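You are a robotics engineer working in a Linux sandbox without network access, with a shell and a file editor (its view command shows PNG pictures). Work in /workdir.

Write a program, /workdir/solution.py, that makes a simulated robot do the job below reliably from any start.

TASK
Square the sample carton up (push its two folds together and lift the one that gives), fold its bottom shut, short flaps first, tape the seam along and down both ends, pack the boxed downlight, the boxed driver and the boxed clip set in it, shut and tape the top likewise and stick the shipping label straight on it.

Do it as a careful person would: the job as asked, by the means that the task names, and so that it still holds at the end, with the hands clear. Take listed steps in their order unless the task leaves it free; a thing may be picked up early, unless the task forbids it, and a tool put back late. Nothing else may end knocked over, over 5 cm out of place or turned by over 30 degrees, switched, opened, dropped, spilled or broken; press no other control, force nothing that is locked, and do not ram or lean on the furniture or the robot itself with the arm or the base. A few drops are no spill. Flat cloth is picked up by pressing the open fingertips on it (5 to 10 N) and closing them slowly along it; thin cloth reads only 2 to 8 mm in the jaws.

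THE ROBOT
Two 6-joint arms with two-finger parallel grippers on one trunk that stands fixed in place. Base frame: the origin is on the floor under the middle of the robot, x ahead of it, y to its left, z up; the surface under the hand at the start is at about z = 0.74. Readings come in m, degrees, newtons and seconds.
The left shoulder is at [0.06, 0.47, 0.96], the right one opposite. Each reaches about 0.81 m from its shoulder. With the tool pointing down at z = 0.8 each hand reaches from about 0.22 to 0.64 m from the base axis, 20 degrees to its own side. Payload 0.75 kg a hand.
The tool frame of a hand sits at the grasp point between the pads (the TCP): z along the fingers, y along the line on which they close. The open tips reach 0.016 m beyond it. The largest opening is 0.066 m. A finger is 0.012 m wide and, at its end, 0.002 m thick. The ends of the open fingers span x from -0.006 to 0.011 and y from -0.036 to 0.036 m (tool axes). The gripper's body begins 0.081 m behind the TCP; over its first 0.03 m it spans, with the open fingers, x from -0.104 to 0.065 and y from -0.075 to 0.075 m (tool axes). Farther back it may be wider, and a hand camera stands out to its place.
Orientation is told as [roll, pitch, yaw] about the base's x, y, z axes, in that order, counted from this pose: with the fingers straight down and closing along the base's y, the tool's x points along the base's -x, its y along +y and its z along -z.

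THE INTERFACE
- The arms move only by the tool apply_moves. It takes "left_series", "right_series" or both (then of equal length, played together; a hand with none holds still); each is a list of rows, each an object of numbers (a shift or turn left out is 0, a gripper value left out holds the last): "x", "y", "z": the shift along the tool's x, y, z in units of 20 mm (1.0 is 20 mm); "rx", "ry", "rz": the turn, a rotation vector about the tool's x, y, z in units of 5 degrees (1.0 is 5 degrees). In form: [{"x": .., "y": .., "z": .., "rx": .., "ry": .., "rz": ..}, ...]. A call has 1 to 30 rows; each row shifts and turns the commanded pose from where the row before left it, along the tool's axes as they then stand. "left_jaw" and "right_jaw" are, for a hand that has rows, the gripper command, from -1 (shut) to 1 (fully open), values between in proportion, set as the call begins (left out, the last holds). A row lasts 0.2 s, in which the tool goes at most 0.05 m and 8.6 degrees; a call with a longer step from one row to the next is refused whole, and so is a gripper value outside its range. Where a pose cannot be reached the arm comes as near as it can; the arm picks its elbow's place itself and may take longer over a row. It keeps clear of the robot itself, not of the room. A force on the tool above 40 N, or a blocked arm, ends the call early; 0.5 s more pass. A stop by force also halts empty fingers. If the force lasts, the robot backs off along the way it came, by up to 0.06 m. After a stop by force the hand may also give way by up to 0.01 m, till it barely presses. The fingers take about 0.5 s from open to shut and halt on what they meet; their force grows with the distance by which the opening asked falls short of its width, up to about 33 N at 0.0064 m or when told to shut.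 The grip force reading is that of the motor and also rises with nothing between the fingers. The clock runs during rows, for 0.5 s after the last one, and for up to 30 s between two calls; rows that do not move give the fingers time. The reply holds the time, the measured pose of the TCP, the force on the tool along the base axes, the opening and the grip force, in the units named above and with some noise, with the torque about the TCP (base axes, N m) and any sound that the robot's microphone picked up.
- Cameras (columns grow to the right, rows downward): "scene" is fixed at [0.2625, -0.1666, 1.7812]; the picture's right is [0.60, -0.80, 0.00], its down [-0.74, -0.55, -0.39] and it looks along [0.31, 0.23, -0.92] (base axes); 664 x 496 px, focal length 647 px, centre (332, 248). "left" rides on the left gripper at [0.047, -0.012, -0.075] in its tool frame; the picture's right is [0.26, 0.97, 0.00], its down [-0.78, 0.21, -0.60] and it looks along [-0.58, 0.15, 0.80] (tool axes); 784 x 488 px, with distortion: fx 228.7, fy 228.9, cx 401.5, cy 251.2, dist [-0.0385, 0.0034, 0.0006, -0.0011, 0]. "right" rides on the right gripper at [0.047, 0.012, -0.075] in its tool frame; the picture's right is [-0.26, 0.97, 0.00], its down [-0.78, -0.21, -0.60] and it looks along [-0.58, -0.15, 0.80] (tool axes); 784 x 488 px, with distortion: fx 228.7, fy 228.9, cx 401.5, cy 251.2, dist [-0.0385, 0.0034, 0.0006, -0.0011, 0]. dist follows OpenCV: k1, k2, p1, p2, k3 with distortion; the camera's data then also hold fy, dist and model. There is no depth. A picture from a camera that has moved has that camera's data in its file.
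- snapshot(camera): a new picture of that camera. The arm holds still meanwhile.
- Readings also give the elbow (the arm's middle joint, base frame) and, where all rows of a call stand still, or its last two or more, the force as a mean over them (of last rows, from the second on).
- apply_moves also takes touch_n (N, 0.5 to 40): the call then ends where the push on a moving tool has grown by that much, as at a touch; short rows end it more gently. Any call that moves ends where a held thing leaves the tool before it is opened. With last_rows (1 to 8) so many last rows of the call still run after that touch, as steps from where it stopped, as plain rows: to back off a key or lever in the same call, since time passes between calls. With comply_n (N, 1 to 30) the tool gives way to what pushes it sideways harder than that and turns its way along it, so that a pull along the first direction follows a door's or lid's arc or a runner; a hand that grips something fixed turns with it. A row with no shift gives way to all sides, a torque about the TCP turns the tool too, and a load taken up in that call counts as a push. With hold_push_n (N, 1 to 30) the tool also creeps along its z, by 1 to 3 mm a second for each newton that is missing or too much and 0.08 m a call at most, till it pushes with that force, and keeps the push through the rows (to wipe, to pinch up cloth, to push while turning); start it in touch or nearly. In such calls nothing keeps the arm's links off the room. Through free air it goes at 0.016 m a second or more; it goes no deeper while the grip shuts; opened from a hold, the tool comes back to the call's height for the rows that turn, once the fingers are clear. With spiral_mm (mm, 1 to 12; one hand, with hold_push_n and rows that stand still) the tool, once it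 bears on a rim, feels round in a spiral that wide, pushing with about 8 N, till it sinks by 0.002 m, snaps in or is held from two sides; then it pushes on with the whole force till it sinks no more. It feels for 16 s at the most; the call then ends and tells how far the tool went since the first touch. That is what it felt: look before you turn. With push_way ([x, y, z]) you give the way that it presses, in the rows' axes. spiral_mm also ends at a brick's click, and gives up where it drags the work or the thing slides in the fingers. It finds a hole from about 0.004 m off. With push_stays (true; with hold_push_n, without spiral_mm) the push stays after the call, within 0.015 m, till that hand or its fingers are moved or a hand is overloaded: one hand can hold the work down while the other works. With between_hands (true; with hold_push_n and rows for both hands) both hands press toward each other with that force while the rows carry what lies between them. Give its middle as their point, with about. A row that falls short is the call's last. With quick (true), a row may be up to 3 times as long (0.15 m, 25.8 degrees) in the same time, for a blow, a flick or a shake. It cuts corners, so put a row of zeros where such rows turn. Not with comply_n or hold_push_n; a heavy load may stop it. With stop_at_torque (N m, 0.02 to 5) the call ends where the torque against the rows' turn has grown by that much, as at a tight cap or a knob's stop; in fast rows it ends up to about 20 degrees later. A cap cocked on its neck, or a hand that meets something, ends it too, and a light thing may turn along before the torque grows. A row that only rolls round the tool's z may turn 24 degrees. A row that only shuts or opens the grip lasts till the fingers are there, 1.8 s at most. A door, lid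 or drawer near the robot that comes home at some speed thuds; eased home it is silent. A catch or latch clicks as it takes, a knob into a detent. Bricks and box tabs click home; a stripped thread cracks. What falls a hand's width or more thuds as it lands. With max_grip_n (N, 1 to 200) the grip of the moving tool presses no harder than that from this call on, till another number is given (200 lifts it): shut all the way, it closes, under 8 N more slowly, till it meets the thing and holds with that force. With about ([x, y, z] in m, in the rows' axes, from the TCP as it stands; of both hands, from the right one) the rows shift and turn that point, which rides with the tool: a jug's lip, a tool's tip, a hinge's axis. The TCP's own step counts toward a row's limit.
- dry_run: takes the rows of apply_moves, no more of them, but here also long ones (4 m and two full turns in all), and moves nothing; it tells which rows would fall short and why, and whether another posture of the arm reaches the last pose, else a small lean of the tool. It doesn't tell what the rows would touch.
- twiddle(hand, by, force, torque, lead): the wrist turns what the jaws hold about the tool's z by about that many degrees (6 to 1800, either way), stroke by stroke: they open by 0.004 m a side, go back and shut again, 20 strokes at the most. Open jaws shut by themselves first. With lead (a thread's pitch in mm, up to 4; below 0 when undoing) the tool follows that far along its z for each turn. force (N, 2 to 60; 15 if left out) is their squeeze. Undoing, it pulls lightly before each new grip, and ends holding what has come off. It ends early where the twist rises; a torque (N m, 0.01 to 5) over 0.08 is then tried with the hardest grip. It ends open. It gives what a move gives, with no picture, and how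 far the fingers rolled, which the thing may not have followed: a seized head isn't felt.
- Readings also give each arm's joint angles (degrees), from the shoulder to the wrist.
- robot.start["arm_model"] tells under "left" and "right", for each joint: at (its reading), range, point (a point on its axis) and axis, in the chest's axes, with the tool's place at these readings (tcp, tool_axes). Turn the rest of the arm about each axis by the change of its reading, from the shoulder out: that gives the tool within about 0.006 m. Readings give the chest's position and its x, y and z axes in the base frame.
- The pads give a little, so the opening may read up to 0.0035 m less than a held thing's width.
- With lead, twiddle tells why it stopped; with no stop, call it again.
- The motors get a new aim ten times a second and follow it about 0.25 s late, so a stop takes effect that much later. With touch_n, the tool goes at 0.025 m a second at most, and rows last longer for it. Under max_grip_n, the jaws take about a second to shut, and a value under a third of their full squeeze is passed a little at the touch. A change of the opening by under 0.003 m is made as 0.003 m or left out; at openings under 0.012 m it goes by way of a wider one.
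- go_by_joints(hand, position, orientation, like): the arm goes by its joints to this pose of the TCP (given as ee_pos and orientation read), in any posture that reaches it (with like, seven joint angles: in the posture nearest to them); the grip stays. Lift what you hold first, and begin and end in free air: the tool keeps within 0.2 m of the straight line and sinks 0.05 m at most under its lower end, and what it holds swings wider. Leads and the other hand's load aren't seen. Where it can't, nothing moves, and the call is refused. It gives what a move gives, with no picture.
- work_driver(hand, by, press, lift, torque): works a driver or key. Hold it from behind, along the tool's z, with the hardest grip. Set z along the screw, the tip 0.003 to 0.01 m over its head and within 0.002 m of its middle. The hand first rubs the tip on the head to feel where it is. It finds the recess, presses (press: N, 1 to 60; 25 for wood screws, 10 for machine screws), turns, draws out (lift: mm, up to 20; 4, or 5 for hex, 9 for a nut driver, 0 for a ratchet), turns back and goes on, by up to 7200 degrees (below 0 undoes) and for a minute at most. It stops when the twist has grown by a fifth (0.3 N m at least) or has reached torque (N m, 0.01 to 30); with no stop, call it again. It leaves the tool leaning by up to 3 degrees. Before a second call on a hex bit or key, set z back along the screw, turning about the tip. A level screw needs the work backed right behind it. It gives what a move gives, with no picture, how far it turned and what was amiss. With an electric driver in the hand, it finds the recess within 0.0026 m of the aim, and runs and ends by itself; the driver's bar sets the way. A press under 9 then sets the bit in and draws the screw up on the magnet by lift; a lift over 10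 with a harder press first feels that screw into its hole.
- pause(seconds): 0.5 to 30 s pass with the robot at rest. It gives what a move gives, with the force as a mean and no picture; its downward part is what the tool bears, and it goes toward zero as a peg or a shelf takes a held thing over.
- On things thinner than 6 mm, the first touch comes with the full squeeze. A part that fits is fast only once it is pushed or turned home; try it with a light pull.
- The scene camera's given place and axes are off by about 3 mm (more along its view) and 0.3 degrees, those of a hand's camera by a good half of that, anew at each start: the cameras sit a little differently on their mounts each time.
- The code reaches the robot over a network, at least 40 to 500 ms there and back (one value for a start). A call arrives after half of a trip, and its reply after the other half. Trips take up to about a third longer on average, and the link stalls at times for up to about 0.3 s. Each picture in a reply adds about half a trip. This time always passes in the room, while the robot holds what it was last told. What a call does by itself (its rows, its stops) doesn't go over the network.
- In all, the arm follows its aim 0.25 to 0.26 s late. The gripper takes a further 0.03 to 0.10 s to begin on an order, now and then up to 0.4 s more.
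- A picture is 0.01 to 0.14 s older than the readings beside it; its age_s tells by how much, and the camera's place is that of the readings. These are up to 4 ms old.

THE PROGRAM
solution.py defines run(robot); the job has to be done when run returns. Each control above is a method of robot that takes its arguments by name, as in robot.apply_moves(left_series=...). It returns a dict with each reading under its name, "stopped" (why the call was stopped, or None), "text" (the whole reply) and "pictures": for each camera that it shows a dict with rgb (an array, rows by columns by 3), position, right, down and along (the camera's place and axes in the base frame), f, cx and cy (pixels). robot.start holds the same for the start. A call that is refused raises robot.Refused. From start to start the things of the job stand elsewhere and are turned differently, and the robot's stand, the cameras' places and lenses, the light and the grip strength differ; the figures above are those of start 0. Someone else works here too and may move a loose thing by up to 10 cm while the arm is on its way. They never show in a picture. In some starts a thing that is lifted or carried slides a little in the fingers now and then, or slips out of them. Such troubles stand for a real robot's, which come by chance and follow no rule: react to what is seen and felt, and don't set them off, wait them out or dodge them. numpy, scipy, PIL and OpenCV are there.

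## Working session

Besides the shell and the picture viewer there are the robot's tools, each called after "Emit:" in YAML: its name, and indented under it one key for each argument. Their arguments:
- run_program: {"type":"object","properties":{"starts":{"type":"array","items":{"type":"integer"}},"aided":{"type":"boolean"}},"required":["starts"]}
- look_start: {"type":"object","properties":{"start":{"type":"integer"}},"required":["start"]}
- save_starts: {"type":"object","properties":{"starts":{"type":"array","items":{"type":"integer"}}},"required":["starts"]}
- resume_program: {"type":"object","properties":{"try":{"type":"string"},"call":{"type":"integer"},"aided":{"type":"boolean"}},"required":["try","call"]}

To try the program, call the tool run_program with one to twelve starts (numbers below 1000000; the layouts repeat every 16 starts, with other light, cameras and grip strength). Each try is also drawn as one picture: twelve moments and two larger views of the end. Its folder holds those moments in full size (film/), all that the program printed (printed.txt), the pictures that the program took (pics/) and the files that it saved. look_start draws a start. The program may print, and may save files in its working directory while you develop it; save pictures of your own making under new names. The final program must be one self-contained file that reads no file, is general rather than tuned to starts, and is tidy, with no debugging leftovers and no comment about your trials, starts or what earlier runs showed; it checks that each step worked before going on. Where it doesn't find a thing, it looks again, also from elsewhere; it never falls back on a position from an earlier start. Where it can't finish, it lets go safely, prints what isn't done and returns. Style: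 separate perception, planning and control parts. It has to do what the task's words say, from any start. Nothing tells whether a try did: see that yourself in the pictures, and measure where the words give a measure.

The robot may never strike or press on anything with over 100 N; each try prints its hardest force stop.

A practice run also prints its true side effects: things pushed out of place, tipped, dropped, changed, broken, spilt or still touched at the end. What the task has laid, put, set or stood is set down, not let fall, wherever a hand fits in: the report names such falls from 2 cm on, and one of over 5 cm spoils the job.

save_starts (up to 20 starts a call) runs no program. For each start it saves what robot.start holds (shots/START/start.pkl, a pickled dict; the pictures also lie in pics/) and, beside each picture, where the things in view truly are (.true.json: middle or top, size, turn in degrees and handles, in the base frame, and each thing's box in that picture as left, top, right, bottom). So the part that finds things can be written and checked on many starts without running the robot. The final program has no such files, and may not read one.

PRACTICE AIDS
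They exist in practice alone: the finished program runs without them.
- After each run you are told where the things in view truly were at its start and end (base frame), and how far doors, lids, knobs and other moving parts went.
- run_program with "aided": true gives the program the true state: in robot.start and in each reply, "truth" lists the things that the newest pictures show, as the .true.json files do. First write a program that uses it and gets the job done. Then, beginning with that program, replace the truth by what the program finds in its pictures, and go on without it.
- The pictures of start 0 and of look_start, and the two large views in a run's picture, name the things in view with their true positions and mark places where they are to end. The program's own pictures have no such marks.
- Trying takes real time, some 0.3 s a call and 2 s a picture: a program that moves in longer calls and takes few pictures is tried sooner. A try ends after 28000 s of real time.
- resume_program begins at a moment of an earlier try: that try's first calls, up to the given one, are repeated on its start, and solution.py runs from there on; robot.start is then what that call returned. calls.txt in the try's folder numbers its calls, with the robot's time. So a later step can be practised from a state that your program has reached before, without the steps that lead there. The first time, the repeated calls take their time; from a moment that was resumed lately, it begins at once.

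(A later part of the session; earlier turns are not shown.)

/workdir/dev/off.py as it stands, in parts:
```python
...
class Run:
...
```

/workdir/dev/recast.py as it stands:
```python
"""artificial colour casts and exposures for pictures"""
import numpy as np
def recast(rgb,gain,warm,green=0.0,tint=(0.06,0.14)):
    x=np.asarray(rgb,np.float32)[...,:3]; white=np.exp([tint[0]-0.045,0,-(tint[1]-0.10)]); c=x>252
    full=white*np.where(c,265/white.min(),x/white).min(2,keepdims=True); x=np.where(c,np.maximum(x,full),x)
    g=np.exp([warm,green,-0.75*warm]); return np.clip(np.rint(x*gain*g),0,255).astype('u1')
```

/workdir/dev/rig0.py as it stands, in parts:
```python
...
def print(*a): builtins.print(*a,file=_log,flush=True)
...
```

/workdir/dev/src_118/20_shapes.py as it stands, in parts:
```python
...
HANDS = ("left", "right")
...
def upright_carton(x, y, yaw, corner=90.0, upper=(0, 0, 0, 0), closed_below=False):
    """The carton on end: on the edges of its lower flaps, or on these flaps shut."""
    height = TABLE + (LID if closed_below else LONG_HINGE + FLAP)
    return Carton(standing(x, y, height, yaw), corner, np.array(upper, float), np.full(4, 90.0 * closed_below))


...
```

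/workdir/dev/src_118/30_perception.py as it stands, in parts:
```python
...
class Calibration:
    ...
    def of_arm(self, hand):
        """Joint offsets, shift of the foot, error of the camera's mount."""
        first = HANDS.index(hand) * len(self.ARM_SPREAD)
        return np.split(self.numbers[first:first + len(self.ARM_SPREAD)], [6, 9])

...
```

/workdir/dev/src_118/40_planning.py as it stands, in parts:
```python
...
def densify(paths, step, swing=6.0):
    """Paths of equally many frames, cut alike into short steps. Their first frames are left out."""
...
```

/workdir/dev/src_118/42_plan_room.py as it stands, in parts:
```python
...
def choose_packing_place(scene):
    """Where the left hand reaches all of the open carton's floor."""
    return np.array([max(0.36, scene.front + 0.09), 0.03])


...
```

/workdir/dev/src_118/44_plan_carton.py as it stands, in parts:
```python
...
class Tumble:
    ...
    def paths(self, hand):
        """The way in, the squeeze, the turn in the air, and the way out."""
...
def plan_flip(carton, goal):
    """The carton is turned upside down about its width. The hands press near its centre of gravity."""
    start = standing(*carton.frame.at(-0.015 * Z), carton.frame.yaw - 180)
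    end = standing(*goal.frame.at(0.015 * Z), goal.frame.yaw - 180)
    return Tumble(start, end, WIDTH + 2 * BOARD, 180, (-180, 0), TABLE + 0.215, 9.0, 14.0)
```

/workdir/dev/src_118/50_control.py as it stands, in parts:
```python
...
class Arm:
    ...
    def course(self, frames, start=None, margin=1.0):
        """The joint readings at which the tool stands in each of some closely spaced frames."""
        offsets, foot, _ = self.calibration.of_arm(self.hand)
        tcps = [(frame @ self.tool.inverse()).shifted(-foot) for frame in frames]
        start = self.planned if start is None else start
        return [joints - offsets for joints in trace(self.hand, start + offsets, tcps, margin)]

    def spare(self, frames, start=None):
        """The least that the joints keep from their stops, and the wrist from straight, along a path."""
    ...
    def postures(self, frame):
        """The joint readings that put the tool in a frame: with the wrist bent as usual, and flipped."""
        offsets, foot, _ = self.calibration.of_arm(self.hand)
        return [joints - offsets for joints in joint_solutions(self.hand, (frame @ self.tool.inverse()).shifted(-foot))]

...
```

Emit:
run_program:
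  starts: [444,447]
  aided: true

```text
start 444: the program ran to its end; ended at 144 s after 66 calls; force stops 0; side effects: none; picture: runs/119_start444/film.png
truly, at the start (base frame, m): sample carton middle [0.427, -0.102, 0.742], turned -88.0 degrees; boxed downlight middle [0.651, 0.137, 0.761], turned 67.0 degrees; sample carton inside top [0.382, -0.104, 0.828], turned -88.0 degrees; boxed driver middle [0.413, 0.124, 0.756], turned 97.0 degrees; boxed clip set middle [0.547, 0.334, 0.755], turned 90.0 degrees; shipping label middle [0.713, -0.28, 0.815], turned -70.0 degrees; sample carton back bottom flap middle [0.339, -0.275, 0.752], turned to 0.0 degrees (shut 90.0, open 0.0); sample carton back wall middle [0.433, -0.272, 0.752], turned to 178.0 degrees (shut 90.0, open 0.0); sample carton front bottom flap middle [0.333, -0.106, 0.742], turned to 0.0 degrees (shut 90.0, open 0.0); sample carton left bottom flap middle [0.336, -0.07, 0.749], turned to 0.0 degrees (shut 90.0, open 0.0); sample carton left wall middle [0.425, -0.067, 0.749], turned to 2.0 degrees (shut 90.0, open 0.0); sample carton back top flap middle [0.527, -0.269, 0.752], turned to 0.0 degrees (shut 90.0, open 0.0); sample carton front top flap middle [0.521, -0.099, 0.742], turned to 0.0 degrees (shut 90.0, open 0.0); sample carton left top flap middle [0.515, -0.064, 0.749], turned to 0.0 degrees (shut 90.0, open 0.0); red tape gun middle [0.54, -0.461, 0.769], turned -9.0 degrees; label feeder middle [0.737, -0.271, 0.777], turned -70.0 degrees
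truly, at the end (base frame, m): sample carton middle [0.427, -0.102, 0.742], turned -88.0 degrees; boxed downlight middle [0.651, 0.137, 0.761], turned 67.0 degrees; sample carton inside top [0.382, -0.104, 0.828], turned -88.0 degrees; boxed driver middle [0.413, 0.124, 0.756], turned 97.0 degrees; boxed clip set middle [0.547, 0.334, 0.755], turned 90.0 degrees; shipping label middle [0.713, -0.28, 0.815], turned -70.0 degrees; sample carton back bottom flap middle [0.339, -0.275, 0.752], turned to 0.0 degrees (shut 90.0, open 0.0)
truly, parts that move: sample carton back bottom flap turns from 90 (shut) to 0 (open) degrees: 0 at the start, 0 to 0 on the way, 0 at the end; sample carton back wall turns from 90 (shut) to 0 (open) degrees: 178 at the start, 178 to 178 on the way, 178 at the end; sample carton front bottom flap turns from 90 (shut) to 0 (open) degrees: 0 at the start, 0 to 0 on the way, 0 at the end; sample carton left bottom flap turns from 90 (shut) to 0 (open) degrees: 0 at the start, 0 to 0 on the way, 0 at the end; sample carton left wall turns from 90 (shut) to 0 (open) degrees: 2 at the start, 2 to 2 on the way, 2 at the end; sample carton back top flap turns from 90 (shut) to 0 (open) degrees: 0 at the start, 0 to 0 on the way, 0 at the end; sample carton front top flap turns from 90 (shut) to 0 (open) degrees: 0 at the start, 0 to 0 on the way, 0 at the end; sample carton left top flap turns from 90 (shut) to 0 (open) degrees: 0 at the start, 0 to 0 on the way, 0 at the end

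start 447: the program ran to its end; ended at 138 s after 66 calls; force stops 0; side effects: none; picture: runs/119_start447/film.png
truly, at the start (base frame, m): sample carton middle [0.441, 0.066, 0.742], turned -95.0 degrees; boxed downlight middle [0.574, 0.36, 0.761], turned 77.0 degrees; sample carton inside top [0.396, 0.07, 0.828], turned -95.0 degrees; boxed driver middle [0.454, 0.29, 0.756], turned -92.0 degrees; boxed clip set middle [0.341, 0.255, 0.755], turned 166.0 degrees; shipping label middle [0.705, -0.274, 0.815], turned -112.0 degrees; sample carton back bottom flap middle [0.332, -0.095, 0.752], turned to 0.0 degrees (shut 90.0, open 0.0); sample carton back wall middle [0.426, -0.103, 0.752], turned to 178.0 degrees (shut 90.0, open 0.0); sample carton front bottom flap middle [0.347, 0.075, 0.742], turned to 0.0 degrees (shut 90.0, open 0.0); sample carton left bottom flap middle [0.354, 0.109, 0.749], turned to 0.0 degrees (shut 90.0, open 0.0); sample carton left wall middle [0.444, 0.101, 0.749], turned to 2.0 degrees (shut 90.0, open 0.0); sample carton back top flap middle [0.519, -0.111, 0.752], turned to 0.0 degrees (shut 90.0, open 0.0); sample carton left top flap middle [0.534, 0.093, 0.749], turned to 0.0 degrees (shut 90.0, open 0.0); sample carton front top flap middle [0.534, 0.058, 0.742], turned to 0.0 degrees (shut 90.0, open 0.0); red tape gun middle [0.443, -0.366, 0.769], turned 8.0 degrees
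truly, at the end (base frame, m): sample carton middle [0.441, 0.066, 0.742], turned -95.0 degrees; boxed downlight middle [0.574, 0.36, 0.761], turned 77.0 degrees; sample carton inside top [0.396, 0.07, 0.828], turned -95.0 degrees; boxed driver middle [0.454, 0.29, 0.756], turned -92.0 degrees; boxed clip set middle [0.341, 0.255, 0.755], turned 166.0 degrees; shipping label middle [0.705, -0.274, 0.815], turned -112.0 degrees; red tape gun middle [0.443, -0.366, 0.769], turned 8.0 degrees
truly, parts that move: sample carton back bottom flap turns from 90 (shut) to 0 (open) degrees: 0 at the start, 0 to 0 on the way, 0 at the end; sample carton back wall turns from 90 (shut) to 0 (open) degrees: 178 at the start, 178 to 178 on the way, 178 at the end; sample carton front bottom flap turns from 90 (shut) to 0 (open) degrees: 0 at the start, 0 to 0 on the way, 0 at the end; sample carton left bottom flap turns from 90 (shut) to 0 (open) degrees: 0 at the start, 0 to 0 on the way, 0 at the end; sample carton left wall turns from 90 (shut) to 0 (open) degrees: 2 at the start, 2 to 2 on the way, 2 at the end; sample carton back top flap turns from 90 (shut) to 0 (open) degrees: 0 at the start, 0 to 0 on the way, 0 at the end; sample carton left top flap turns from 90 (shut) to 0 (open) degrees: 0 at the start, 0 to 0 on the way, 0 at the end; sample carton front top flap turns from 90 (shut) to 0 (open) degrees: 0 at the start, 0 to 0 on the way, 0 at the end
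```

```bash
cd /workdir; cp dev/final_118.py solution.py; grep -h "cal\|table" runs/*_start44[47]/log.txt | cut -c1-300; cat dev/dry.py dev/dryall.sh; cat dev/dryrand.py
```

```text
65/120 cal [ 433.6 -187.6   92.2] [100 100  96 100  94  97  98 100  94  98  97  96  97 100  99 100  98  97 100  98  99  98] [-1.2  0.2 -0.5  3.6  0.1  1.9] [ 1.6 -0.  -0.2 -4.4 -0.6 -5.9]
65/120 table 0.28800000000000014 0.5040000000000012 [752.  84. 740.]
65/107 cal [440.5 -19.   84.7] [100 100 100 100 100 100 100 100  92 100 100 100 100 100  98 100  99 100  99 100 100  98] [-0.   0.2 -0.4  0.6 -1.8 -6. ] [-0.1 -0.6  0.1  0.1 -1.2  1.5]
65/107 table 0.2440000000000001 0.5520000000000013 [732.  96. 740.]
"""Runs the job with a perfect robot and expected states: checks reach, joint limits and clearance on the 16 layouts."""
import sys; sys.path.insert(0,'/workdir/dev')
from prog import *
import prog,json,glob,pickle,cmodel,traceback,time
np.set_printoptions(suppress=True,linewidth=220,precision=2)
class Quiet:
    def __getattr__(s,n): return lambda *a,**k:None
    def log(s,*a): s.__dict__.setdefault('lines',[]).append(' '.join(map(str,a)))
def layout(k):
    T=json.load(open('/workdir/dev/layouts.json'))[str(k)]; c=T['sample carton']; yaw=c['yaw']+180
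    flat=np.r_[np.array(c['centre'][:2])-level(yaw)[:2]*0.085,yaw]
    g=T['red tape gun']; l=T['shipping label']; f=T['leaflet']; front={0:.28,12:.28,6:.23,15:.23}.get(k,.18)+0.008
    return flat,Scene(front,{7:.4,6:.45}.get(k,.5),standing(*f['centre'][:2],TABLE,f['yaw']+90)@Frame([-0.092,0,0]),standing(*l['centre'],l['yaw']+90),resting_gun(*g['centre'][:2],g['yaw']),{n:lying_box(BOX_SIZES[n],*T['boxed '+n]['centre'][:2],T['boxed '+n]['yaw']) for n in BOX_SIZES})
SHUT=hand_solids(0.0).skin(0.015)
class DryRig(Rig):
    def __init__(s):
        s.calibration=Calibration(); s.heard=[]; s.at_rest=True; s.time=0; r={}
        for h in HANDS:
            t=Posture(h,PARKED).tcp; r.update({h+'_ee_pos':t.origin,h+'_orientation':Rotation.from_matrix(t.axes@DOWN).as_euler('xyz',degrees=True),h+'_joint angles':np.insert(PARKED,2,0),h+'_opening':WIDEST,h+'_wrist_force':ZERO,h+'_ft_torque':ZERO})
        s.arms={h:Arm(h,s.calibration,r) for h in HANDS}; s.left,s.right=s.arms.values(); s.worst={}; s.holding={}
    def call(s,name,**k):
        for a in s.arms.values():
            a.joints=a.planned
            if a.hand+'_jaw' in k: a.opening=(k[a.hand+'_jaw']+1)/2*WIDEST
        s.time+=k.get('seconds',0.5)+0.2*len(k.get('left_series',k.get('right_series',[])))
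        return {'stopped':None}
    def grip(s,hand,opening,force=200):
        a=s.arms[hand]; a.opening=opening; s.holding.pop(hand,None)
        if opening<0.01:
            tip=(a.tcp@FINGERTIP).origin[None]; sc=s.job.scene
            for n,b in sc.boxes.items():
                if b.solids().distance(tip)[0]<0.003: a.opening=b.size[1]; s.holding[hand]=n
            if GUN_HANDLE.placed(sc.gun).distance(tip)[0]<0.012: a.opening=0.019; s.holding[hand]='gun'
            if hand not in s.holding and a.opening==0: a.opening=0.002
        return a.opening
    def look(s,c): return None
    def look_around(s,*h): return [None]
    def note(s,key,value,limit):
        if value<limit and value<s.worst.get(key,(9,))[0]: s.worst[key]=(value,[f.name+':%d'%f.lineno for f in traceback.extract_stack() if f.filename.endswith('prog.py') and f.name not in('move','settle')][-1])
    def move(s,speed=0.15,settle=False,jaws=None,**paths):
        arms=[s.arms[h] for h in paths]; dense=densify([[a.aim]+list(paths[a.hand]) for a in arms],0.02); sc=s.job.scene
        C={a.hand:a.course(f) for a,f in zip(arms,dense)}
        for i in range(len(dense[0])):
            q={h:C[h][i] if h in C else s.arms[h].planned for h in HANDS}; op={h:(jaws or {}).get(h,s.arms[h].opening) for h in HANDS}
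            sk={h:Posture(h,q[h]).tcp.at(OPEN_HAND if op[h]>0.03 else SHUT) for h in HANDS}
            for h in C:
                s.note(h[0]+' joint',joint_margin(q[h])/1000,0.004); s.note(h[0]+' sing',abs(q[h][4])/1000,0.006)
                body=sk[h][(OPEN_HAND if op[h]>0.03 else SHUT)[:,2]<-0.025]; s.note(h[0]+' table',body[:,2].min()-TABLE,0.008)
                s.note(h[0]+' fixt',sc.fixtures().distance(body).min(),0.012)
                tip=(Posture(h,q[h]).tcp@FINGERTIP).origin[None]
                for n,S in [('gun',GUN_BULK.placed(sc.gun))]+[(n,b.solids()) for n,b in sc.boxes.items()]:
                    if s.holding.get(h)!=n and n not in s.holding.values() and not (op[h]>0.03 and S.distance(tip)[0]<0.05): s.note(h[0]+' '+n,S.distance(sk[h]).min(),0.006)
                if s.watch_carton: s.note(h[0]+' carton',s.job.carton.solids().distance(body).min(),0.004)
            s.held(q,sk,op)
            if norm(sk['left'][0]-sk['right'][0])<0.45: s.note('hands',arm_solids('left',q['left'],op['left']).distance(sk['right']).min(),0.015)
        Rig.move(s,speed,False,jaws,**paths)
class DryJob(Job):
    def __init__(s,k):
        s.rig=DryRig(); s.rig.job=s; s.rig.watch_carton=False; s.left,s.right=s.rig.left,s.rig.right; s.flat,s.scene=layout(k); s.carton=flat_carton(*s.flat); s.expected=[]; s.undone=[]; s.gun_home=None; s.gun_start=s.scene.gun; s.extra_init()
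    def extra_init(s): pass
    def learn_arms(s): pass
    def see_flat_carton(s): return np.r_[s.carton.frame.origin[:2],s.carton.frame.yaw]
    def see_carton(s): s.carton,s.expected=(s.expected+[s.carton])[0],[]
    def persist(s,step,*a): return step()
    def see_box(s,name,*a,**k): return s.scene.boxes[name]
    def transfer(s,hand,name,grip,spot): s.notes.append('%s:%s'%(hand[0],name[:3])); Job.transfer(s,hand,name,grip,spot)
    def approach(s,*a,**k):
        s.rig.watch_carton=True; Job.approach(s,*a,**k); s.rig.watch_carton=False
exec(open('/workdir/dev/dry_more.py').read())
if __name__=='__main__':
    only=sys.argv[2].split(',') if len(sys.argv)>2 else None
    for k in (range(16) if len(sys.argv)<2 or sys.argv[1]=='all' else map(int,sys.argv[1].split(','))):
        prog.DEV=Quiet(); job=DryJob(k); job.notes=[]; out=''; t0=time.time()
        for words,step in job.steps():
            job.rig.worst={}; prog.DEV.lines=[]
            try: step()
            except Trouble as e: out+='\n    FAIL %s: %s %s %s'%(words,e,[f.name+':%d'%f.lineno for f in traceback.extract_tb(e.__traceback__)][1:4],prog.DEV.lines[-2:]); break
            finally:
                if job.rig.worst and (only is None or any(o in words for o in only)): out+='\n    '+words+': '+', '.join('%s %.0f (%s)'%(n,v*1000,w) for n,(v,w) in job.rig.worst.items())
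        print(k,'work',job.work*1000,' '.join(job.notes),'%.0fs/%.0fs'%(job.rig.time,time.time()-t0),out)
#!/bin/bash
cd /workdir; (./py dev/dry.py 0,1,2,3,4,5,6,7 > /tmp/d1.txt 2>&1 &  ./py dev/dry.py 8,9,10,11,12,13,14,15 > /tmp/d2.txt 2>&1; wait); cat /tmp/d1.txt /tmp/d2.txt | grep -E "FAIL|Error|File" | cut -c1-330;  cat /tmp/d1.txt /tmp/d2.txt | grep -oE "[a-zA-Z]+( [a-z]+)* -?[0-9]+ \([a-z_]+" | awk '{k=$0; sub(/ -?[0-9]+ /," ",k); v=$(NF-1); if(!(k in m)||v<m[k])m[k]=v; n[k]++} END{for(k in m)print k")",m[k],"x"n[k]}' | sort | tr '\n' ';'
"""The dry job on made-up layouts that are spread like the sixteen."""
from dry import *
import dry
def made_up(k):
    rng=np.random.default_rng(k); U=rng.uniform
    while True:
        dx,dy=(0,0) if rng.random()<0.5 else (rng.choice([0,0,.05,.1]),rng.choice([-.1,-.05,0,.05,.1,.15]))
        J=lambda *r:np.array([U(*x) for x in r])*(rng.random()<0.8)
        c=np.array([.375+dx,-.019+dy,-90])+J((-.04,.1),(-.09,.06),(-35,25)); g=np.array([.399+dx,-.457+dy,5])+J((-.03,.11),(-.04,.05),(-22,25))
        l=np.array([.61+dx,-.304+dy,-90])+J((-.04,.11),(-.03,.08),(-25,22)); f=np.array([.764+dx,.056+dy,-90])+J((-.04,.0),(-.03,.08),(-5,4))
        if l[0]>0.73 or c[0]>0.49 or g[0]>0.55: continue
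        front=.18+dx+.008; left=min(.5,.5+dy); yaw=c[2]+180; flat=np.r_[c[:2]-level(yaw)[:2]*0.085,yaw]
        sc=Scene(front,left,standing(*f[:2],TABLE,f[2]+90)@Frame([-0.092,0,0]),standing(*l[:2],0.815,l[2]+90),resting_gun(*g),{})
        F=flat_carton(*flat).solids(); sk=F.skin(0.02); G=GUN_BULK.placed(sc.gun)
        if sk[:,0].min()<front-0.02 or (G+sc.fixtures()).distance(sk).min()<0.015 or sc.fixtures().distance(G.skin(0.02)).min()<0.02: continue
        for n in BOX_SIZES:
            for _ in range(200):
                b=lying_box(BOX_SIZES[n],U(.45 if n=='downlight' else .22,.61)+dx*rng.random(),U(.12 if n=='downlight' else -.03,.36)+dy*U(.5,1),U(-180,180)); s=b.solids().skin(0.015)
                if (sc.obstacles()+F).distance(s).min()>0.02 and s[:,0].min()>front and s[:,1].max()<left: sc.boxes[n]=b; break
        if len(sc.boxes)==3: return flat,sc
dry.layout=made_up
def words_of(flat,sc):
    f=lambda F:'%.0f %.0f %.0f'%(*(F.origin[:2]*1000),F.yaw)
    return 'front %.0f flat %.0f %.0f %.0f gun %s label %s | '%(sc.front*1000,flat[0]*1000,flat[1]*1000,flat[2],f(sc.gun),f(sc.label))+' | '.join(f(b.frame) for b in sc.boxes.values())
if __name__=='__main__':
    for k in eval(sys.argv[1]):
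        prog.DEV=Quiet(); job=DryJob(k); job.notes=[]; out=''; t0=time.time(); head=words_of(job.flat,job.scene)
        for words,step in job.steps():
            job.rig.worst={}; prog.DEV.lines=[]
            try: step()
            except Exception as e: out+='\n    FAIL %d %s: %s %s %s'%(k,words,e,[f.name+':%d'%f.lineno for f in traceback.extract_tb(e.__traceback__)][1:5],head); break
            finally:
                bad={n:x for n,x in job.rig.worst.items() if x[0]<0.002 and not(n=='hands' and x[0]>0) and n not in('l carton','r carton')}
                if bad: out+='\n    NEAR %d '%k+words+': '+', '.join('%s %.0f (%s)'%(n,v*1000,w) for n,(v,w) in bad.items())
        print(k,head,'%.0fs'%(time.time()-t0),out,flush=True)
```

```bash
cd /workdir; cat dev/src/44_plan_carton.py | sed -n '/class Tumble/,$p' | head -120; sed -n 1,72p dev/src/50_control.py; grep -n "JOINT_RANGES =" -A2 dev/src/*.py; grep -n "def joint_margin" -A3 dev/src/*.py; grep -n "def first_good" -A14 dev/src/*.py;  grep -n "def choose_work_place" -A14 dev/src/*.py
```

```text
class Tumble:
    """Turning the carton over between two hands that press on opposite walls.

    The grips are given in a level frame whose y runs along the axis, toward the left hand. The left
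    hand's open fingers turn the carton; the right hand's shut ones are a pivot.
    """
    start: Frame
    end: Frame
    span: float
    angle: float
    rolls: tuple
    lift: float
    force: float
    pivot_lean: float = 0.0

    def pose(self, hand, where, share, lean, gap=0.0, force=0.0):
        s = SIDE[hand]
        roll = self.rolls[0] + share * self.angle if hand == "left" else self.rolls[1]
        lean = lean if hand == "left" else max(lean, self.pivot_lean)
        axes = turn(X, s * lean) @ turn(Y, roll) @ axes_along(-s * Y, -Z)
        return where @ Frame(s * (self.span / 2 + gap) * Y, axes, -s * force * Y)

    def paths(self, hand):
        """The way in, the squeeze, the turn in the air, and the way out."""
        high = [frame.shifted(Z * (self.lift - frame.origin[2])) for frame in (self.start, self.end)]
        way_in = [self.pose(hand, self.start.shifted(Z * (1.06 - self.start.origin[2])), 0, 7, 0.07),
                  self.pose(hand, self.start, 0, 7, 0.04), self.pose(hand, self.start, 0, 7, 0.012)]
        squeeze = [self.pose(hand, self.start, 0, 7, 0, force) for force in (0.0, self.force)]
        turning = [self.pose(hand, high[0].blend(high[1], share), share, 0, 0, self.force)
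                   for share in np.linspace(0, 1, 13)]
        turning += [self.pose(hand, self.end.shifted(Z * up), 1, 7, 0, self.force) for up in (0.012, 0.0)]
        way_out = [self.pose(hand, self.end, 1, 7, gap) for gap in (0.0, 0.04)]
        way_out.append(self.pose(hand, self.end.shifted(Z * (1.06 - self.end.origin[2])), 1, 7, 0.09))
        return way_in, squeeze, turning, way_out


def plan_standing_up(carton, work):
    """The lying carton's near end goes up. The hands press on its end walls, a little above their middle."""
    above = 0.04
    start = standing(*carton.frame.at(above * Y), carton.frame.yaw - 90)
    end = standing(work[0] + above, work[1], TABLE + LONG_HINGE + FLAP, 0)
    return Tumble(start, end, LENGTH + 2 * BOARD, 90, (-90, 15), TABLE + 0.2, 13.0)


def plan_flip(carton, goal):
    """The carton is turned upside down about its width. The hands press near its centre of gravity."""
    start = standing(*carton.frame.at(-0.015 * Z), carton.frame.yaw - 180)
    end = standing(*goal.frame.at(0.015 * Z), goal.frame.yaw - 180)
    return Tumble(start, end, WIDTH + 2 * BOARD, 180, (-180, 0), TABLE + 0.215, 9.0, 14.0)


# ======================================================================================
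# Control
# ======================================================================================

ROW_TIME, MOST_ROWS, FAST = 0.2, 30, 0.24


class Arm:
    """One arm: where it truly is, where it is meant to be, and the command that gets it there.

    The joints are springs with friction. A command therefore lies beyond the aim by what they give
    under the arm's weight, the load and the force to exert, plus a trim learnt in free air.
    """
    STIFFNESS = np.array([88.0, 250.0, 245.0, 58.0, 100.0, 35.0])
    STICTION = np.array([0.23, 0.49, 0.43, 0.11, 0.09, 0.22])
    SAG_AT_WRIST = np.array([0.0, 1.45, 1.25, 0.0, 0.0, 0.0])
    SAG_AT_TCP = np.array([0.0, 0.65, 0.8, 2.4, 1.6, 0.0])

    def __init__(self, hand, calibration, reply):
        self.hand, self.calibration = hand, calibration
        self.trim, self.heading, self.grip_limit = np.zeros(6), np.zeros(6), FULL_GRIP
        self.note(reply)
        self.give_up_aim()
        self.unload()

    def unload(self):
        self.tool, self.load, self.weight, self.weight_centre = FINGERTIP, None, 0.0, ZERO

    def note(self, reply):
        """Takes in the readings. The pose is read more finely than the joints, and so refines them."""
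        axes = Rotation.from_euler("xyz", reply[self.hand + "_orientation"], degrees=True).as_matrix() @ DOWN
        self.reading = Frame(reply[self.hand + "_ee_pos"], axes)
        joints = np.delete(reply[self.hand + "_joint angles"], 2)
        posture = Posture(self.hand, joints)
        miss = posture.tcp.offset_to(self.reading)
        scale = np.array([1e4] * 3 + [math.degrees(20)] * 3)
        slope = posture.jacobian(posture.tcp.origin) * scale[:, None] * math.radians(1)
        miss = np.r_[miss[:3], np.radians(miss[3:])] * scale
        self.joints = joints + np.linalg.solve(slope.T @ slope + np.eye(6) / 0.05 ** 2, slope.T @ miss)
        self.opening = reply[self.hand + "_opening"]
        self.force = np.array(reply[self.hand + "_wrist_force"])
        self.torque = np.array(reply[self.hand + "_ft_torque"])

    def give_up_aim(self):
        self.command, self.planned, self.push, self.twist = self.reading, self.joints, ZERO, ZERO

    @property
    def parked(self):
        return norm(self.planned - PARKED) < 5

    @property
    def tcp(self):
        return self.calibration.true_tcp(self.hand, self.joints)

    @property
    def pose(self):
        return self.tcp @ self.tool

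    @property
    def aim(self):
        return (self.calibration.true_tcp(self.hand, self.planned) @ self.tool).pushing(self.push, self.twist)

    def course(self, frames, start=None, margin=1.0):
        """The joint readings at which the tool stands in each of some closely spaced frames."""
        offsets, foot, _ = self.calibration.of_arm(self.hand)
        tcps = [(frame @ self.tool.inverse()).shifted(-foot) for frame in frames]
        start = self.planned if start is None else start
        return [joints - offsets for joints in trace(self.hand, start + offsets, tcps, margin)]

    def spare(self, frames, start=None):
dev/src/20_shapes.py:11:JOINT_RANGES = np.array([[-175, 175], [-104, 70], [24, 178], [-175, 175], [-105, 126], [-175, 175]], float)
dev/src/20_shapes.py-12-WIDEST = 0.066
dev/src/20_shapes.py-13-FINGERTIP = Frame([0.0, 0.0, 0.015])
dev/src/20_shapes.py:63:def joint_margin(joints):
dev/src/20_shapes.py-64-    return float(min((joints - JOINT_RANGES[:, 0]).min(), (JOINT_RANGES[:, 1] - joints).min()))
dev/src/20_shapes.py-65-
dev/src/20_shapes.py-66-
dev/src/40_planning.py:41:def first_good(options, merit, enough):
dev/src/40_planning.py-42-    """The first option with enough merit, or else the best."""
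dev/src/40_planning.py-43-    rated = []
dev/src/40_planning.py-44-    for option in options:
dev/src/40_planning.py-45-        rated.append((merit(option), option))
dev/src/40_planning.py-46-        if rated[-1][0] >= enough:
dev/src/40_planning.py-47-            break
dev/src/40_planning.py-48-    return max(rated, key=lambda pair: pair[0])[1]
dev/src/40_planning.py-49-
dev/src/40_planning.py-50-
dev/src/40_planning.py-51-def peering(eye, target, side):
dev/src/40_planning.py-52-    """The fingertip's frame with which the hand's camera, standing out to one side, sees the target."""
dev/src/40_planning.py-53-    axes = axes_along(np.asarray(target) - eye, level(side)) @ turn(Y, 12)
dev/src/40_planning.py-54-    return Frame(eye - axes @ CAMERA_PLACE, axes) @ FINGERTIP
dev/src/40_planning.py-55-
dev/src/42_plan_room.py:36:def choose_work_place(scene):
dev/src/42_plan_room.py-37-    """Where both arms can work on the upright carton, clear of the table's edge and of the way to the label."""
dev/src/42_plan_room.py-38-    return np.array([max(0.385, scene.front + 0.13), np.clip(scene.label.at(-0.15 * X)[1] + 0.165, -0.04, 0.02)])
dev/src/42_plan_room.py-39-
dev/src/42_plan_room.py-40-
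dev/src/42_plan_room.py-41-def choose_flat_place(scene, work):
dev/src/42_plan_room.py-42-    """Where the flat carton is to lie, with room for a hand between its right fold and the tape gun."""
dev/src/42_plan_room.py-43-    gun = GUN_BULK.placed(scene.gun)
dev/src/42_plan_room.py-44-    for y in np.arange(-0.09, 0.1, 0.01):
dev/src/42_plan_room.py-45-        place = np.array([work[0], y, 90.0])
dev/src/42_plan_room.py-46-        skin = flat_carton(*place).solids().skin(0.04)
dev/src/42_plan_room.py-47-        fold = np.array([[work[0], y - (LENGTH + WIDTH) / 2, TABLE + 0.03]])
dev/src/42_plan_room.py-48-        if gun.distance(fold)[0] > 0.065 and (gun + scene.fixtures()).distance(skin).min() > 0.015:
dev/src/42_plan_room.py-49-            break
dev/src/42_plan_room.py-50-    return place
```

```bash
cd /workdir; cat dev/dry_more.py; cat > /tmp/f.py <<'EOF'
from off import *
class D:
    def __getattr__(s,n): return lambda *a,**k:None
prog.DEV=D()
r=Run('119_start444'); job=r.job
goal=upright_carton(*choose_packing_place(job.scene),180,closed_below=True)
for xy in ([0.375,-0.117],[0.378,-0.113],[0.35,-0.12]):
  C=upright_carton(*xy,60,90,[90]*4)
  plan=plan_flip(C,goal)
  for h in HANDS:
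    a=job.rig.arms[h]; P=sum(plan.paths(h),[]); off=r.cal.of_arm(h)[0]
    for j in a.postures(P[0]):
        try: c=np.array(a.course(densify([P[:1]+P],0.03)[0],j,-30))
        except OutOfReach as e: print(h,'out',e); continue
        print(xy,h,'spare %.1f'%a.spare(P[:1]+P,j),'min',c.min(0),'max',c.max(0),'argmin',c.argmin(0),'argmax',c.argmax(0),len(c))
EOF
./py /tmp/f.py
```

```text
import os
GUN_SKIN=GUN_BULK.skin(0.015); HANG=eval(os.environ.get('HANG','[(-6,1,0),(0,9,5),(0,12,-20)]'))
def see_held_gun(s,*a):
    r,d,p=HANG[min(s.pries,2)]; G=GUN_GRIP.origin
    s.hang=np.array([0.007*s.pries,0,0,r,d,p]); s.right.tool=gun_as_tool(s.hang)
def see_gun(s,*a): s.pries=0; return s.scene.gun
def tape_wall(s,end,torque):
    F=s.carton.frame; s.see_held_gun(); s.rig.move(right=[F@on_wall(end,WALL_STARTS[end],gap=0.006),F@on_wall(end,WALL_STARTS[end],14,4.5)]+[F@on_wall(end,z,17,4.5) for z in WALL_RUNS[end]]+[F@on_wall(end,WALL_RUNS[end][-1],3,gap=0.012)]); s.pries+=1
if os.environ.get('SLOPE'): WALL_SLOPES[NEAR_END]=float(os.environ['SLOPE'])
DryJob.seat_gun=lambda s:None
DryJob.see_held_gun,DryJob.see_gun,DryJob.tape_wall=see_held_gun,see_gun,tape_wall
def held(s,q,sk,op):
    if s.holding.get('right')=='gun' and s.right.weight and s.right.tool is not FINGERTIP:
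        sc=s.job.scene; P=(Posture('right',q['right']).tcp@s.right.tool@Frame(-ROLLER)).at(GUN_SKIN)
        s.note('G fixt',sc.obstacles(but='gun').distance(P).min(),0.012); s.note('G left',arm_solids('left',q['left'],op['left']).distance(P).min(),0.015)
        if norm(P.mean(0)[:2]-s.job.carton.frame.origin[:2])>0.36 or 1: s.note('r carton',s.job.carton.solids().distance(sk['right']).min(),0.01)
DryRig.held=held
_pack=Job.put_in
def put_in(s,name,*p):
    s.rig.watch_carton=True; _ap=s.approach; s.approach=lambda *a,**k:Job.approach(s,*a,**k); _pack(s,name,*p); s.carton.inside=name; s.rig.watch_carton=False; del s.approach
DryJob.put_in=put_in
prog.seen_inside=lambda views,carton,name:1.0*(getattr(carton,'inside',None)==name)
FROM=os.environ.get('SKIP')
if FROM: DryJob.return_gun=lambda s:None; DryJob.tape_seam=lambda s:(s.rig.move(left=[s.left.aim.pushing().shifted(0.06*Z)]),s.park('left'))
DryJob.see_label=lambda s,near,*a:near
prog.fit_held_label=lambda views,held,droops,screen:held
_lab=Job.lay_label
def lay_label(s):
    s.rig.watch_carton=True; s.approach=lambda *a,**k:Job.approach(s,*a,**k); _lab(s); s.rig.watch_carton=False; del s.approach; s.notes+=[l for l in prog.DEV.lines if 'label grip' in l]
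DryJob.lay_label=lay_label
if os.environ.get('LABEL'):
    def only_label(s):
        s.work=choose_work_place(s.scene); s.scene.boxes={}; s.carton=upright_carton(*s.work,SEAM,90,[90]*4,True)
    DryJob.steps=lambda s:[('',lambda:only_label(s)),('label',s.lay_label),('press',s.press_label)]
_held=held
def held2(s,q,sk,op):
    _held(s,q,sk,op)
    for h in HANDS:
        a=s.arms[h]
        if a.load in BOX_SIZES:
            sc=s.job.scene; F=Posture(h,q[h]).tcp@FINGERTIP@s.job.box_grip.inverse(); P=Box(F,sc.boxes[a.load].size).solids().skin(0.02)
            if F.origin[2]>TABLE+0.065: s.note('B '+'near',sc.obstacles(but=a.load).distance(P).min(),0.035)
DryRig.held=held2

def see_seam(s):
    s.see_carton()
    for hand,end in (("right",FAR_END),("left",NEAR_END)):
        P=plan_end_views(s.carton,end); s.rig.watch_carton=True; n=len(s.tour(hand,P)); s.rig.watch_carton=False; s.rig.note('views '+hand,n/1000,0.002)
    s.seen=getattr(s,'seen',0)+1
    return [[],[TOP],[FAR_END,TOP,NEAR_END],[]][s.seen%3 if os.environ.get('AGAIN') else 0]
DryJob.see_seam=see_seam
DryJob.see_carton=lambda s,views=None:setattr(s,'carton',(s.expected+[s.carton])[0]) or setattr(s,'expected',[])
prog.box_in_sight=lambda *a:1.0
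right out the right arm's joints cannot follow at [ 0.3 -0.1  1. ]: [  46.    8.  136. -208.   42.  197.]
[0.375, -0.117] right spare -11.9 min [  17.7    2.8   58.1  -89.2 -116.3  -67.8] max [ 88.7  53.8 140.7 122.4 -40.4  70.3] argmin [60 60  0 60  0  0] argmax [ 0  7 32  7 33 60] 61
right out the right arm's joints cannot follow at [ 0.3 -0.1  1. ]: [  46.    8.  136. -208.   42.  197.]
[0.378, -0.113] right spare -11.9 min [  17.7    2.8   56.2  -89.2 -116.3  -68.8] max [ 88.4  54.5 140.4 122.  -40.3  70.3] argmin [60 60  0 60  0  0] argmax [ 0  7 32  7 33 60] 61
right out the right arm's joints cannot follow at [ 0.3 -0.1  1. ]: [  47.    7.  137. -207.   43.  196.]
[0.35, -0.12] right spare -14.3 min [  17.7    2.8   59.1  -89.2 -118.6  -66.3] max [ 91.4  53.2 141.7 124.4 -40.7  70.3] argmin [60 60  0 60  0  0] argmax [ 0  7 32  7 33 60] 61
```

```bash
cd /workdir; grep -n "^SEAM\b\|SEAM =\|SEAM," dev/src/*.py | head; sed -n '/^class Carton/,/^class Box/p' dev/src/20_shapes.py; grep -n "def see_carton" -A16 dev/src/60_job.py; grep -n "def find_carton" -A42 dev/src/30_perception.py; grep -h "C .*est" runs/110_start300/log.txt | cut -c1-150 | sed -n 8,22p
```

```text
dev/src/44_plan_carton.py:7:SEAM = 152.0
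class Carton:
    """The carton about its middle: x along its length, y along its width, z toward its upper end.

    Flaps are counted +x, -x (short) and +y, -y (long); each has an angle from 0 (in line with its
    wall) to 90 (shut). The corner angle is 90 when the carton is square and near 0 when it is flat.
    """
    frame: Frame
    corner: float = 90.0
    upper: np.ndarray = field(default_factory=lambda: np.zeros(4))
    lower: np.ndarray = field(default_factory=lambda: np.zeros(4))

    @property
    def lies(self):
        return self.frame.axes[2, 2] < 0.5

    @property
    def closed_below(self):
        return self.lower[0] > 45

    def with_flaps(self, *upper):
        return replace(self, upper=np.array(upper, float))

    @property
    def ground(self):
        """For a carton that lies: the frame under the middle of its lowest wall, y along its length."""
        middle = self.frame.at(self.walls()[3][0])
        return standing(*middle[:2], TABLE, self.frame.yaw - 90)

    def walls(self):
        """For each wall: the middle of its inner face, its outward normal, length and half height."""
        slant = np.array([-cos(self.corner), sin(self.corner), 0.0])
        end = cross(slant, Z)
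        return [(X * LENGTH / 2, end, WIDTH, SHORT_HINGE), (-X * LENGTH / 2, -end, WIDTH, SHORT_HINGE),
                (slant * WIDTH / 2, Y, LENGTH, LONG_HINGE), (-slant * WIDTH / 2, -Y, LENGTH, LONG_HINGE)]

    def solids(self):
        blocks = []
        for (middle, out, length, height), upper, lower in zip(self.walls(), self.upper, self.lower):
            along = cross(Z, out)
            blocks.append((middle + out * BOARD / 2, np.column_stack([out, along, Z]),
                           [BOARD / 2, length / 2, LONG_HINGE]))
            for up, angle in ((Z, upper), (-Z, lower)):
                way, face = up * cos(angle) - out * sin(angle), out * cos(angle) + up * sin(angle)
                blocks.append((middle + up * height + way * FLAP / 2 + face * BOARD / 2,
                               np.column_stack([face, along, way]), [BOARD / 2, length / 2 - FLAP_INSET, FLAP / 2]))
        return Solids(blocks).placed(self.frame)


def lying_carton(x, y, yaw, corner):
    """The carton on a long wall, with that wall's middle at x, y and the length along the yaw."""
    axes = np.column_stack([level(yaw), Z, cross(level(yaw), Z)])
    middle = Frame([x, y, TABLE + BOARD], axes).at(np.array([-cos(corner), sin(corner), 0]) * WIDTH / 2)
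    return Carton(Frame(middle, axes), corner)


def flat_carton(x, y, yaw):
    """The carton as it comes, folded flat, with its middle at x, y."""
    return lying_carton(*(np.array([x, y]) + level(yaw)[:2] * WIDTH / 2), yaw, 2.0)


def upright_carton(x, y, yaw, corner=90.0, upper=(0, 0, 0, 0), closed_below=False):
    """The carton on end: on the edges of its lower flaps, or on these flaps shut."""
    height = TABLE + (LID if closed_below else LONG_HINGE + FLAP)
    return Carton(standing(x, y, height, yaw), corner, np.array(upper, float), np.full(4, 90.0 * closed_below))


BOX_SIZES = {"downlight": (0.165, 0.055, 0.042), "driver": (0.12, 0.046, 0.032), "clip set": (0.075, 0.05, 0.03)}


@dataclass
class Box:
139:    def see_carton(self, views=None):
140-        """Looks whether the carton has become as expected or is as it was, and how it stands."""
141-        guesses = self.expected + [self.carton]
142-        DEV.guessed(self, guesses)  #dev
143-        find = partial(find_carton, guesses=guesses, screen=self.scene.obstacles())
144-        self.carton, self.expected = self.search("carton", find, guesses[0].frame.origin, views), []
145-        DEV.carton(self, "seen " + DEV.fits)  #dev
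146-
147-    def see_box(self, name, views=None):
148-        def find(views):
149-            return (find_box(views, name, papers, place_of(known.frame), known.floor, screen)
150-                    or find_box(views, name, papers, screen=screen))
151-
152-        known, papers = self.scene.boxes[name], self.scene.papers()
153-        screen = self.scene.obstacles(but=name) + self.carton.solids()
154-        box = self.search(name, find, known.frame.origin, views)
155-        box.frame = box.frame.turned(turn(Z, 180 * (box.frame.axes[:, 0] @ known.frame.axes[:, 0] < 0)))
599:def find_carton(views, guesses, screen):
600-    """The carton that fits the views, from guesses of how it stands, the likeliest first; or None."""
601-    def fitted(guess, searching):
602-        numbers, spread, make = carton_numbers(guess)
603-        places = [numbers[:3]]
604-        if searching:
605-            places += search_near(views, [CARD], lambda place: [make(*place, *numbers[3:]).solids()],
606-                                  guess.frame.origin[2], numbers[2] + np.arange(-32, 33, 4), numbers, 0.13)
607-        fit = max((fit_outline(views, [CARD], lambda values: [make(*values).solids()], np.r_[place, numbers[3:]], spread,
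608-                               (14, 8, 5, 4), screen, 0.0025) for place in places), key=lambda fit: fit.merit)
609-        return fit, make(*fit.numbers)
610-
611-    DEV.gains = []  #dev
612-    for searching in (False, True):
613-        found = [fitted(guess, searching) for guess in guesses]
614-        best = max(fit.merit for fit, _ in found)
615-        (fit, carton), *rivals = [option for option in found if option[0].merit >= best - 0.3 * abs(best)]
616-        for other_fit, other in rivals:
617-            if looks_likelier(views, other.solids(), carton.solids()):
618-                fit, carton = other_fit, other
619-        if fit.share > 0.8:
620-            break
621-    DEV.fits = "%d/%d doubt %.1f %s %s" % (fit.matched, fit.expected, fit.doubt[:2].max() * 1000, [int(f[0].merit) for f in found], DEV.gains)  #dev
622-    return carton if fit.share > 0.6 and fit.matched >= 40 and fit.doubt[:2].max() < 0.0015 else None
623-
624-
625-def shown_at(view, image, points, screen):
626-    """What an image made from the view holds at these points; masked where the view does not show them."""
627-    eye, at = view.frame.origin, view.project(points).T[::-1]
628-    shown = view.sees(points) & (screen.hits(eye, points - eye) > 1) & (map_coordinates(view.clear, at, order=0) > 0)
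629-    return np.ma.array(map_coordinates(image, at, order=1), mask=~shown)
630-
631-
632-def seen_inside(views, carton, name):
633-    """How much of a box is to be seen in the open carton, as a share of its top."""
634-    length, width, height = BOX_SIZES[name]
635-    grid = itertools.product(np.arange(-LENGTH / 2, LENGTH / 2, CELL), np.arange(-WIDTH / 2, WIDTH / 2, CELL))
636-    points = carton.frame.at([(x, y, height - SHORT_HINGE) for x, y in grid])
637-    shares = [shown_at(view, view.layer(BOX_COLOURS[name])[0], points, carton.solids()) for view in views]
638-    return max((share.filled(0) > 0.6).sum() for share in shares) * CELL ** 2 / (length * width)
639-
640-
641-def seam_spots(part):
213/390 C over est [425 -83 786] yaw 90.6 th 30 up [0 0 0 0] | true [422  56 803] yaw 90.4 top [100   1   0] th=135
224/450 C seen 209/216 doubt 0.4 [205, 206, 12, -28] [(0, 0)] est [419  -3 828] yaw 90.8 th 94 up [0 0 0 0] | true [417  51 804] yaw 91.4 top [100   2
237/484 C tumble 2 est [419  -3 828] yaw 90.8 th 94 up [0 0 0 0] | true [422 -37 877] yaw 90.5 top [   0    0 -100] th=90
246/503 C seen 240/247 doubt 0.4 [236, -21] [] est [423 -37 876] yaw 90.8 th 90 up [1 0 1 1] | true [422 -37 876] yaw 90.7 top [   0    0 -100] th=90
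257/528 C shorts est [423 -37 876] yaw 90.8 th 90 up [1 0 1 1] | true [420 -34 876] yaw 91.0 top [   0    0 -100] lb=152 rb=152 th=90
268/593 C seen 262/282 doubt 0.2 [252, 248, 208, 182] [(-2693, 2860), (-3023, 3102), (-7651, 7998)] est [423 -35 876] yaw 91.2 th 90 up [99 99 -1  1] 
281/620 C seen 209/216 doubt 0.3 [205, 204, -82] [(0, 0)] est [425 -41 876] yaw 151.2 th 92 up [99 99 -1  1] | true [420 -41 876] yaw 151.2 top [   0 
290/639 C onward est [425 -41 876] yaw 151.2 th 92 up [99 99 -1  1] | true [424 -42 877] yaw 151.3 top [   0    0 -100] bb=73 ft=2 lb=94 rb=94 th=88
301/693 C seen 211/220 doubt 0.3 [206, 164] [(-2010, 2079)] est [424 -42 876] yaw 151.8 th 92 up [99 99  0 45] | true [422 -42 876] yaw 152.3 top [   
308/710 C first est [424 -42 876] yaw 151.8 th 92 up [99 99  0 45] | true [421 -47 876] yaw 152.7 top [   0    0 -100] bb=87 ft=2 lb=94 rb=94 th=88
317/729 C longs est [424 -42 876] yaw 151.8 th 92 up [99 99  0 45] | true [425 -43 876] yaw 153.0 top [   0    0 -100] bb=90 bt=4 fb=90 lb=94 rb=94 th
325/739 C seen 93/100 doubt 0.5 [89, 93, 81, 87, 62] [(-59, 80), (-701, 755), (-110, 138)] est [424 -43 876] yaw 153.5 th 92 up [90 90 90 90] | true [
456/942 C seen 173/186 doubt 0.3 [166, 142, 133, 112, 165] [(-301, 356), (-135, 329), (0, 0)] est [426 -43 876] yaw 153.3 th 92 up [90 90 90 90] | tru
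486/1012 C tumble 2 est [426 -43 876] yaw 153.3 th 92 up [90 90 90 90] | true [377  32 794] yaw 0.1 top [  0   2 100] bb=90 fb=90 lb=90 rb=90 th=88
495/1033 C seen 192/206 doubt 0.4 [185, -78] [] est [378  32 794] yaw 0.4 th 88 up [1 1 2 2] | true [377  33 791] yaw 0.1 top [  0   2 100] bb=90 fb=9
```

```bash
cd /workdir; sed -i 's/for xy in .*/for xy in ([0.418,-0.041,150],[0.42,-0.04,153],[0.385,-0.04,150]):/; s/upright_carton(\*xy,60,90/upright_carton(*xy,90/' /tmp/f.py; ./py /tmp/f.py; ./py -c "
from off import *
A=[]
for d in glob.glob('/workdir/runs/*/log.txt'):
    for l in open(d):
        if ' cal [' in l and l.count('[')==4:
            p=l.split('['); A.append([float(x) for x in (p[3].strip('] \n')+' '+p[4].strip('] \n')).split()]); break
A=np.unique(np.round(np.array(A)),axis=0); print(A.shape,A.mean(0),A.std(0),A.min(0),A.max(0),sep='\n')"
```

```text
left out the left arm's joints cannot follow at [0.4 0.1 0.9]: [ 23.  26. 120. 109.  78. 206.]
[0.418, -0.041, 150] left spare 1.7 min [  10.     2.9   39.  -103.3 -100.5 -119.1] max [ 27.4  68.1 126.7 -72.6 -76.3  53.6] argmin [72 72  0  6  0  9] argmax [ 9  7 68 58 57 72] 73
[0.418, -0.041, 150] right spare -0.2 min [  17.7  -21.5  111.5   90.8   30.8 -169.3] max [  37.5   44.1  147.9  161.1   67.9 -109.7] argmin [48  0 34 48  0  7] argmax [ 9 34  4  9 39 48] 49
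[0.418, -0.041, 150] right spare 25.9 min [ 17.7 -21.5 111.5 -89.2 -66.6  10.7] max [ 37.5  44.1 147.9 -18.9 -29.5  70.3] argmin [48  0 34 48 39  7] argmax [ 9 34  4  9  0 48] 49
left out the left arm's joints cannot follow at [0.4 0.1 0.9]: [ 23.  26. 120. 109.  78. 206.]
[0.42, -0.04, 153] left spare 5.8 min [  10.     2.9   50.5 -102.5  -97.3 -122.8] max [ 27.2  63.9 126.7 -72.6 -76.3  53.6] argmin [72 72  0  4  0  8] argmax [ 9  7 68 58 57 72] 73
[0.42, -0.04, 153] right spare 1.9 min [  17.7  -18.9  111.5   90.8   36.9 -167.2] max [  34.4   44.1  145.6  154.1   67.9 -109.7] argmin [48  0 34 48  0  7] argmax [ 9 34  4  9 39 48] 49
[0.42, -0.04, 153] right spare 25.9 min [ 17.7 -18.9 111.5 -89.2 -66.6  12.8] max [ 34.4  44.1 145.6 -25.9 -35.6  70.3] argmin [48  0 34 48 39  7] argmax [ 9 34  4  9  0 48] 49
left out the left arm's joints cannot follow at [0.4 0.1 0.9]: [ 24.  26. 120. 109.  78. 206.]
[0.385, -0.04, 150] left spare 6.7 min [  10.     2.9   57.5 -103.3  -98.3 -126.6] max [ 28.9  60.9 126.7 -72.6 -76.3  53.6] argmin [72 72  0  4  0  9] argmax [ 9  7 68 58 57 72] 73
[0.385, -0.04, 150] right spare -2.7 min [  17.7  -27.3  111.5   90.8   25.5 -171.8] max [  42.5   44.1  153.   167.2   70.4 -109.7] argmin [48  0 34 48  0  7] argmax [ 9 34  4  9  7 48] 49
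[0.385, -0.04, 150] right spare 24.2 min [ 17.7 -27.3 111.5 -89.2 -69.1   8.2] max [ 42.5  44.1 153.  -12.8 -24.2  70.3] argmin [48  0 34 48  7  7] argmax [ 9 34  4  9  0 48] 49
(48, 12)
[-0.1  0.1  0.1 -0.3 -0.2 -0.1 -0.1 -0.1 -0.   0.  -0.5 -0.5]
[0.7 0.3 0.4 2.5 1.1 2.4 0.9 0.3 0.3 2.1 0.9 2.7]
[-1.  0. -1. -5. -3. -6. -2. -1. -1. -4. -2. -6.]
[1. 1. 1. 4. 2. 4. 2. 1. 1. 5. 1. 4.]
```

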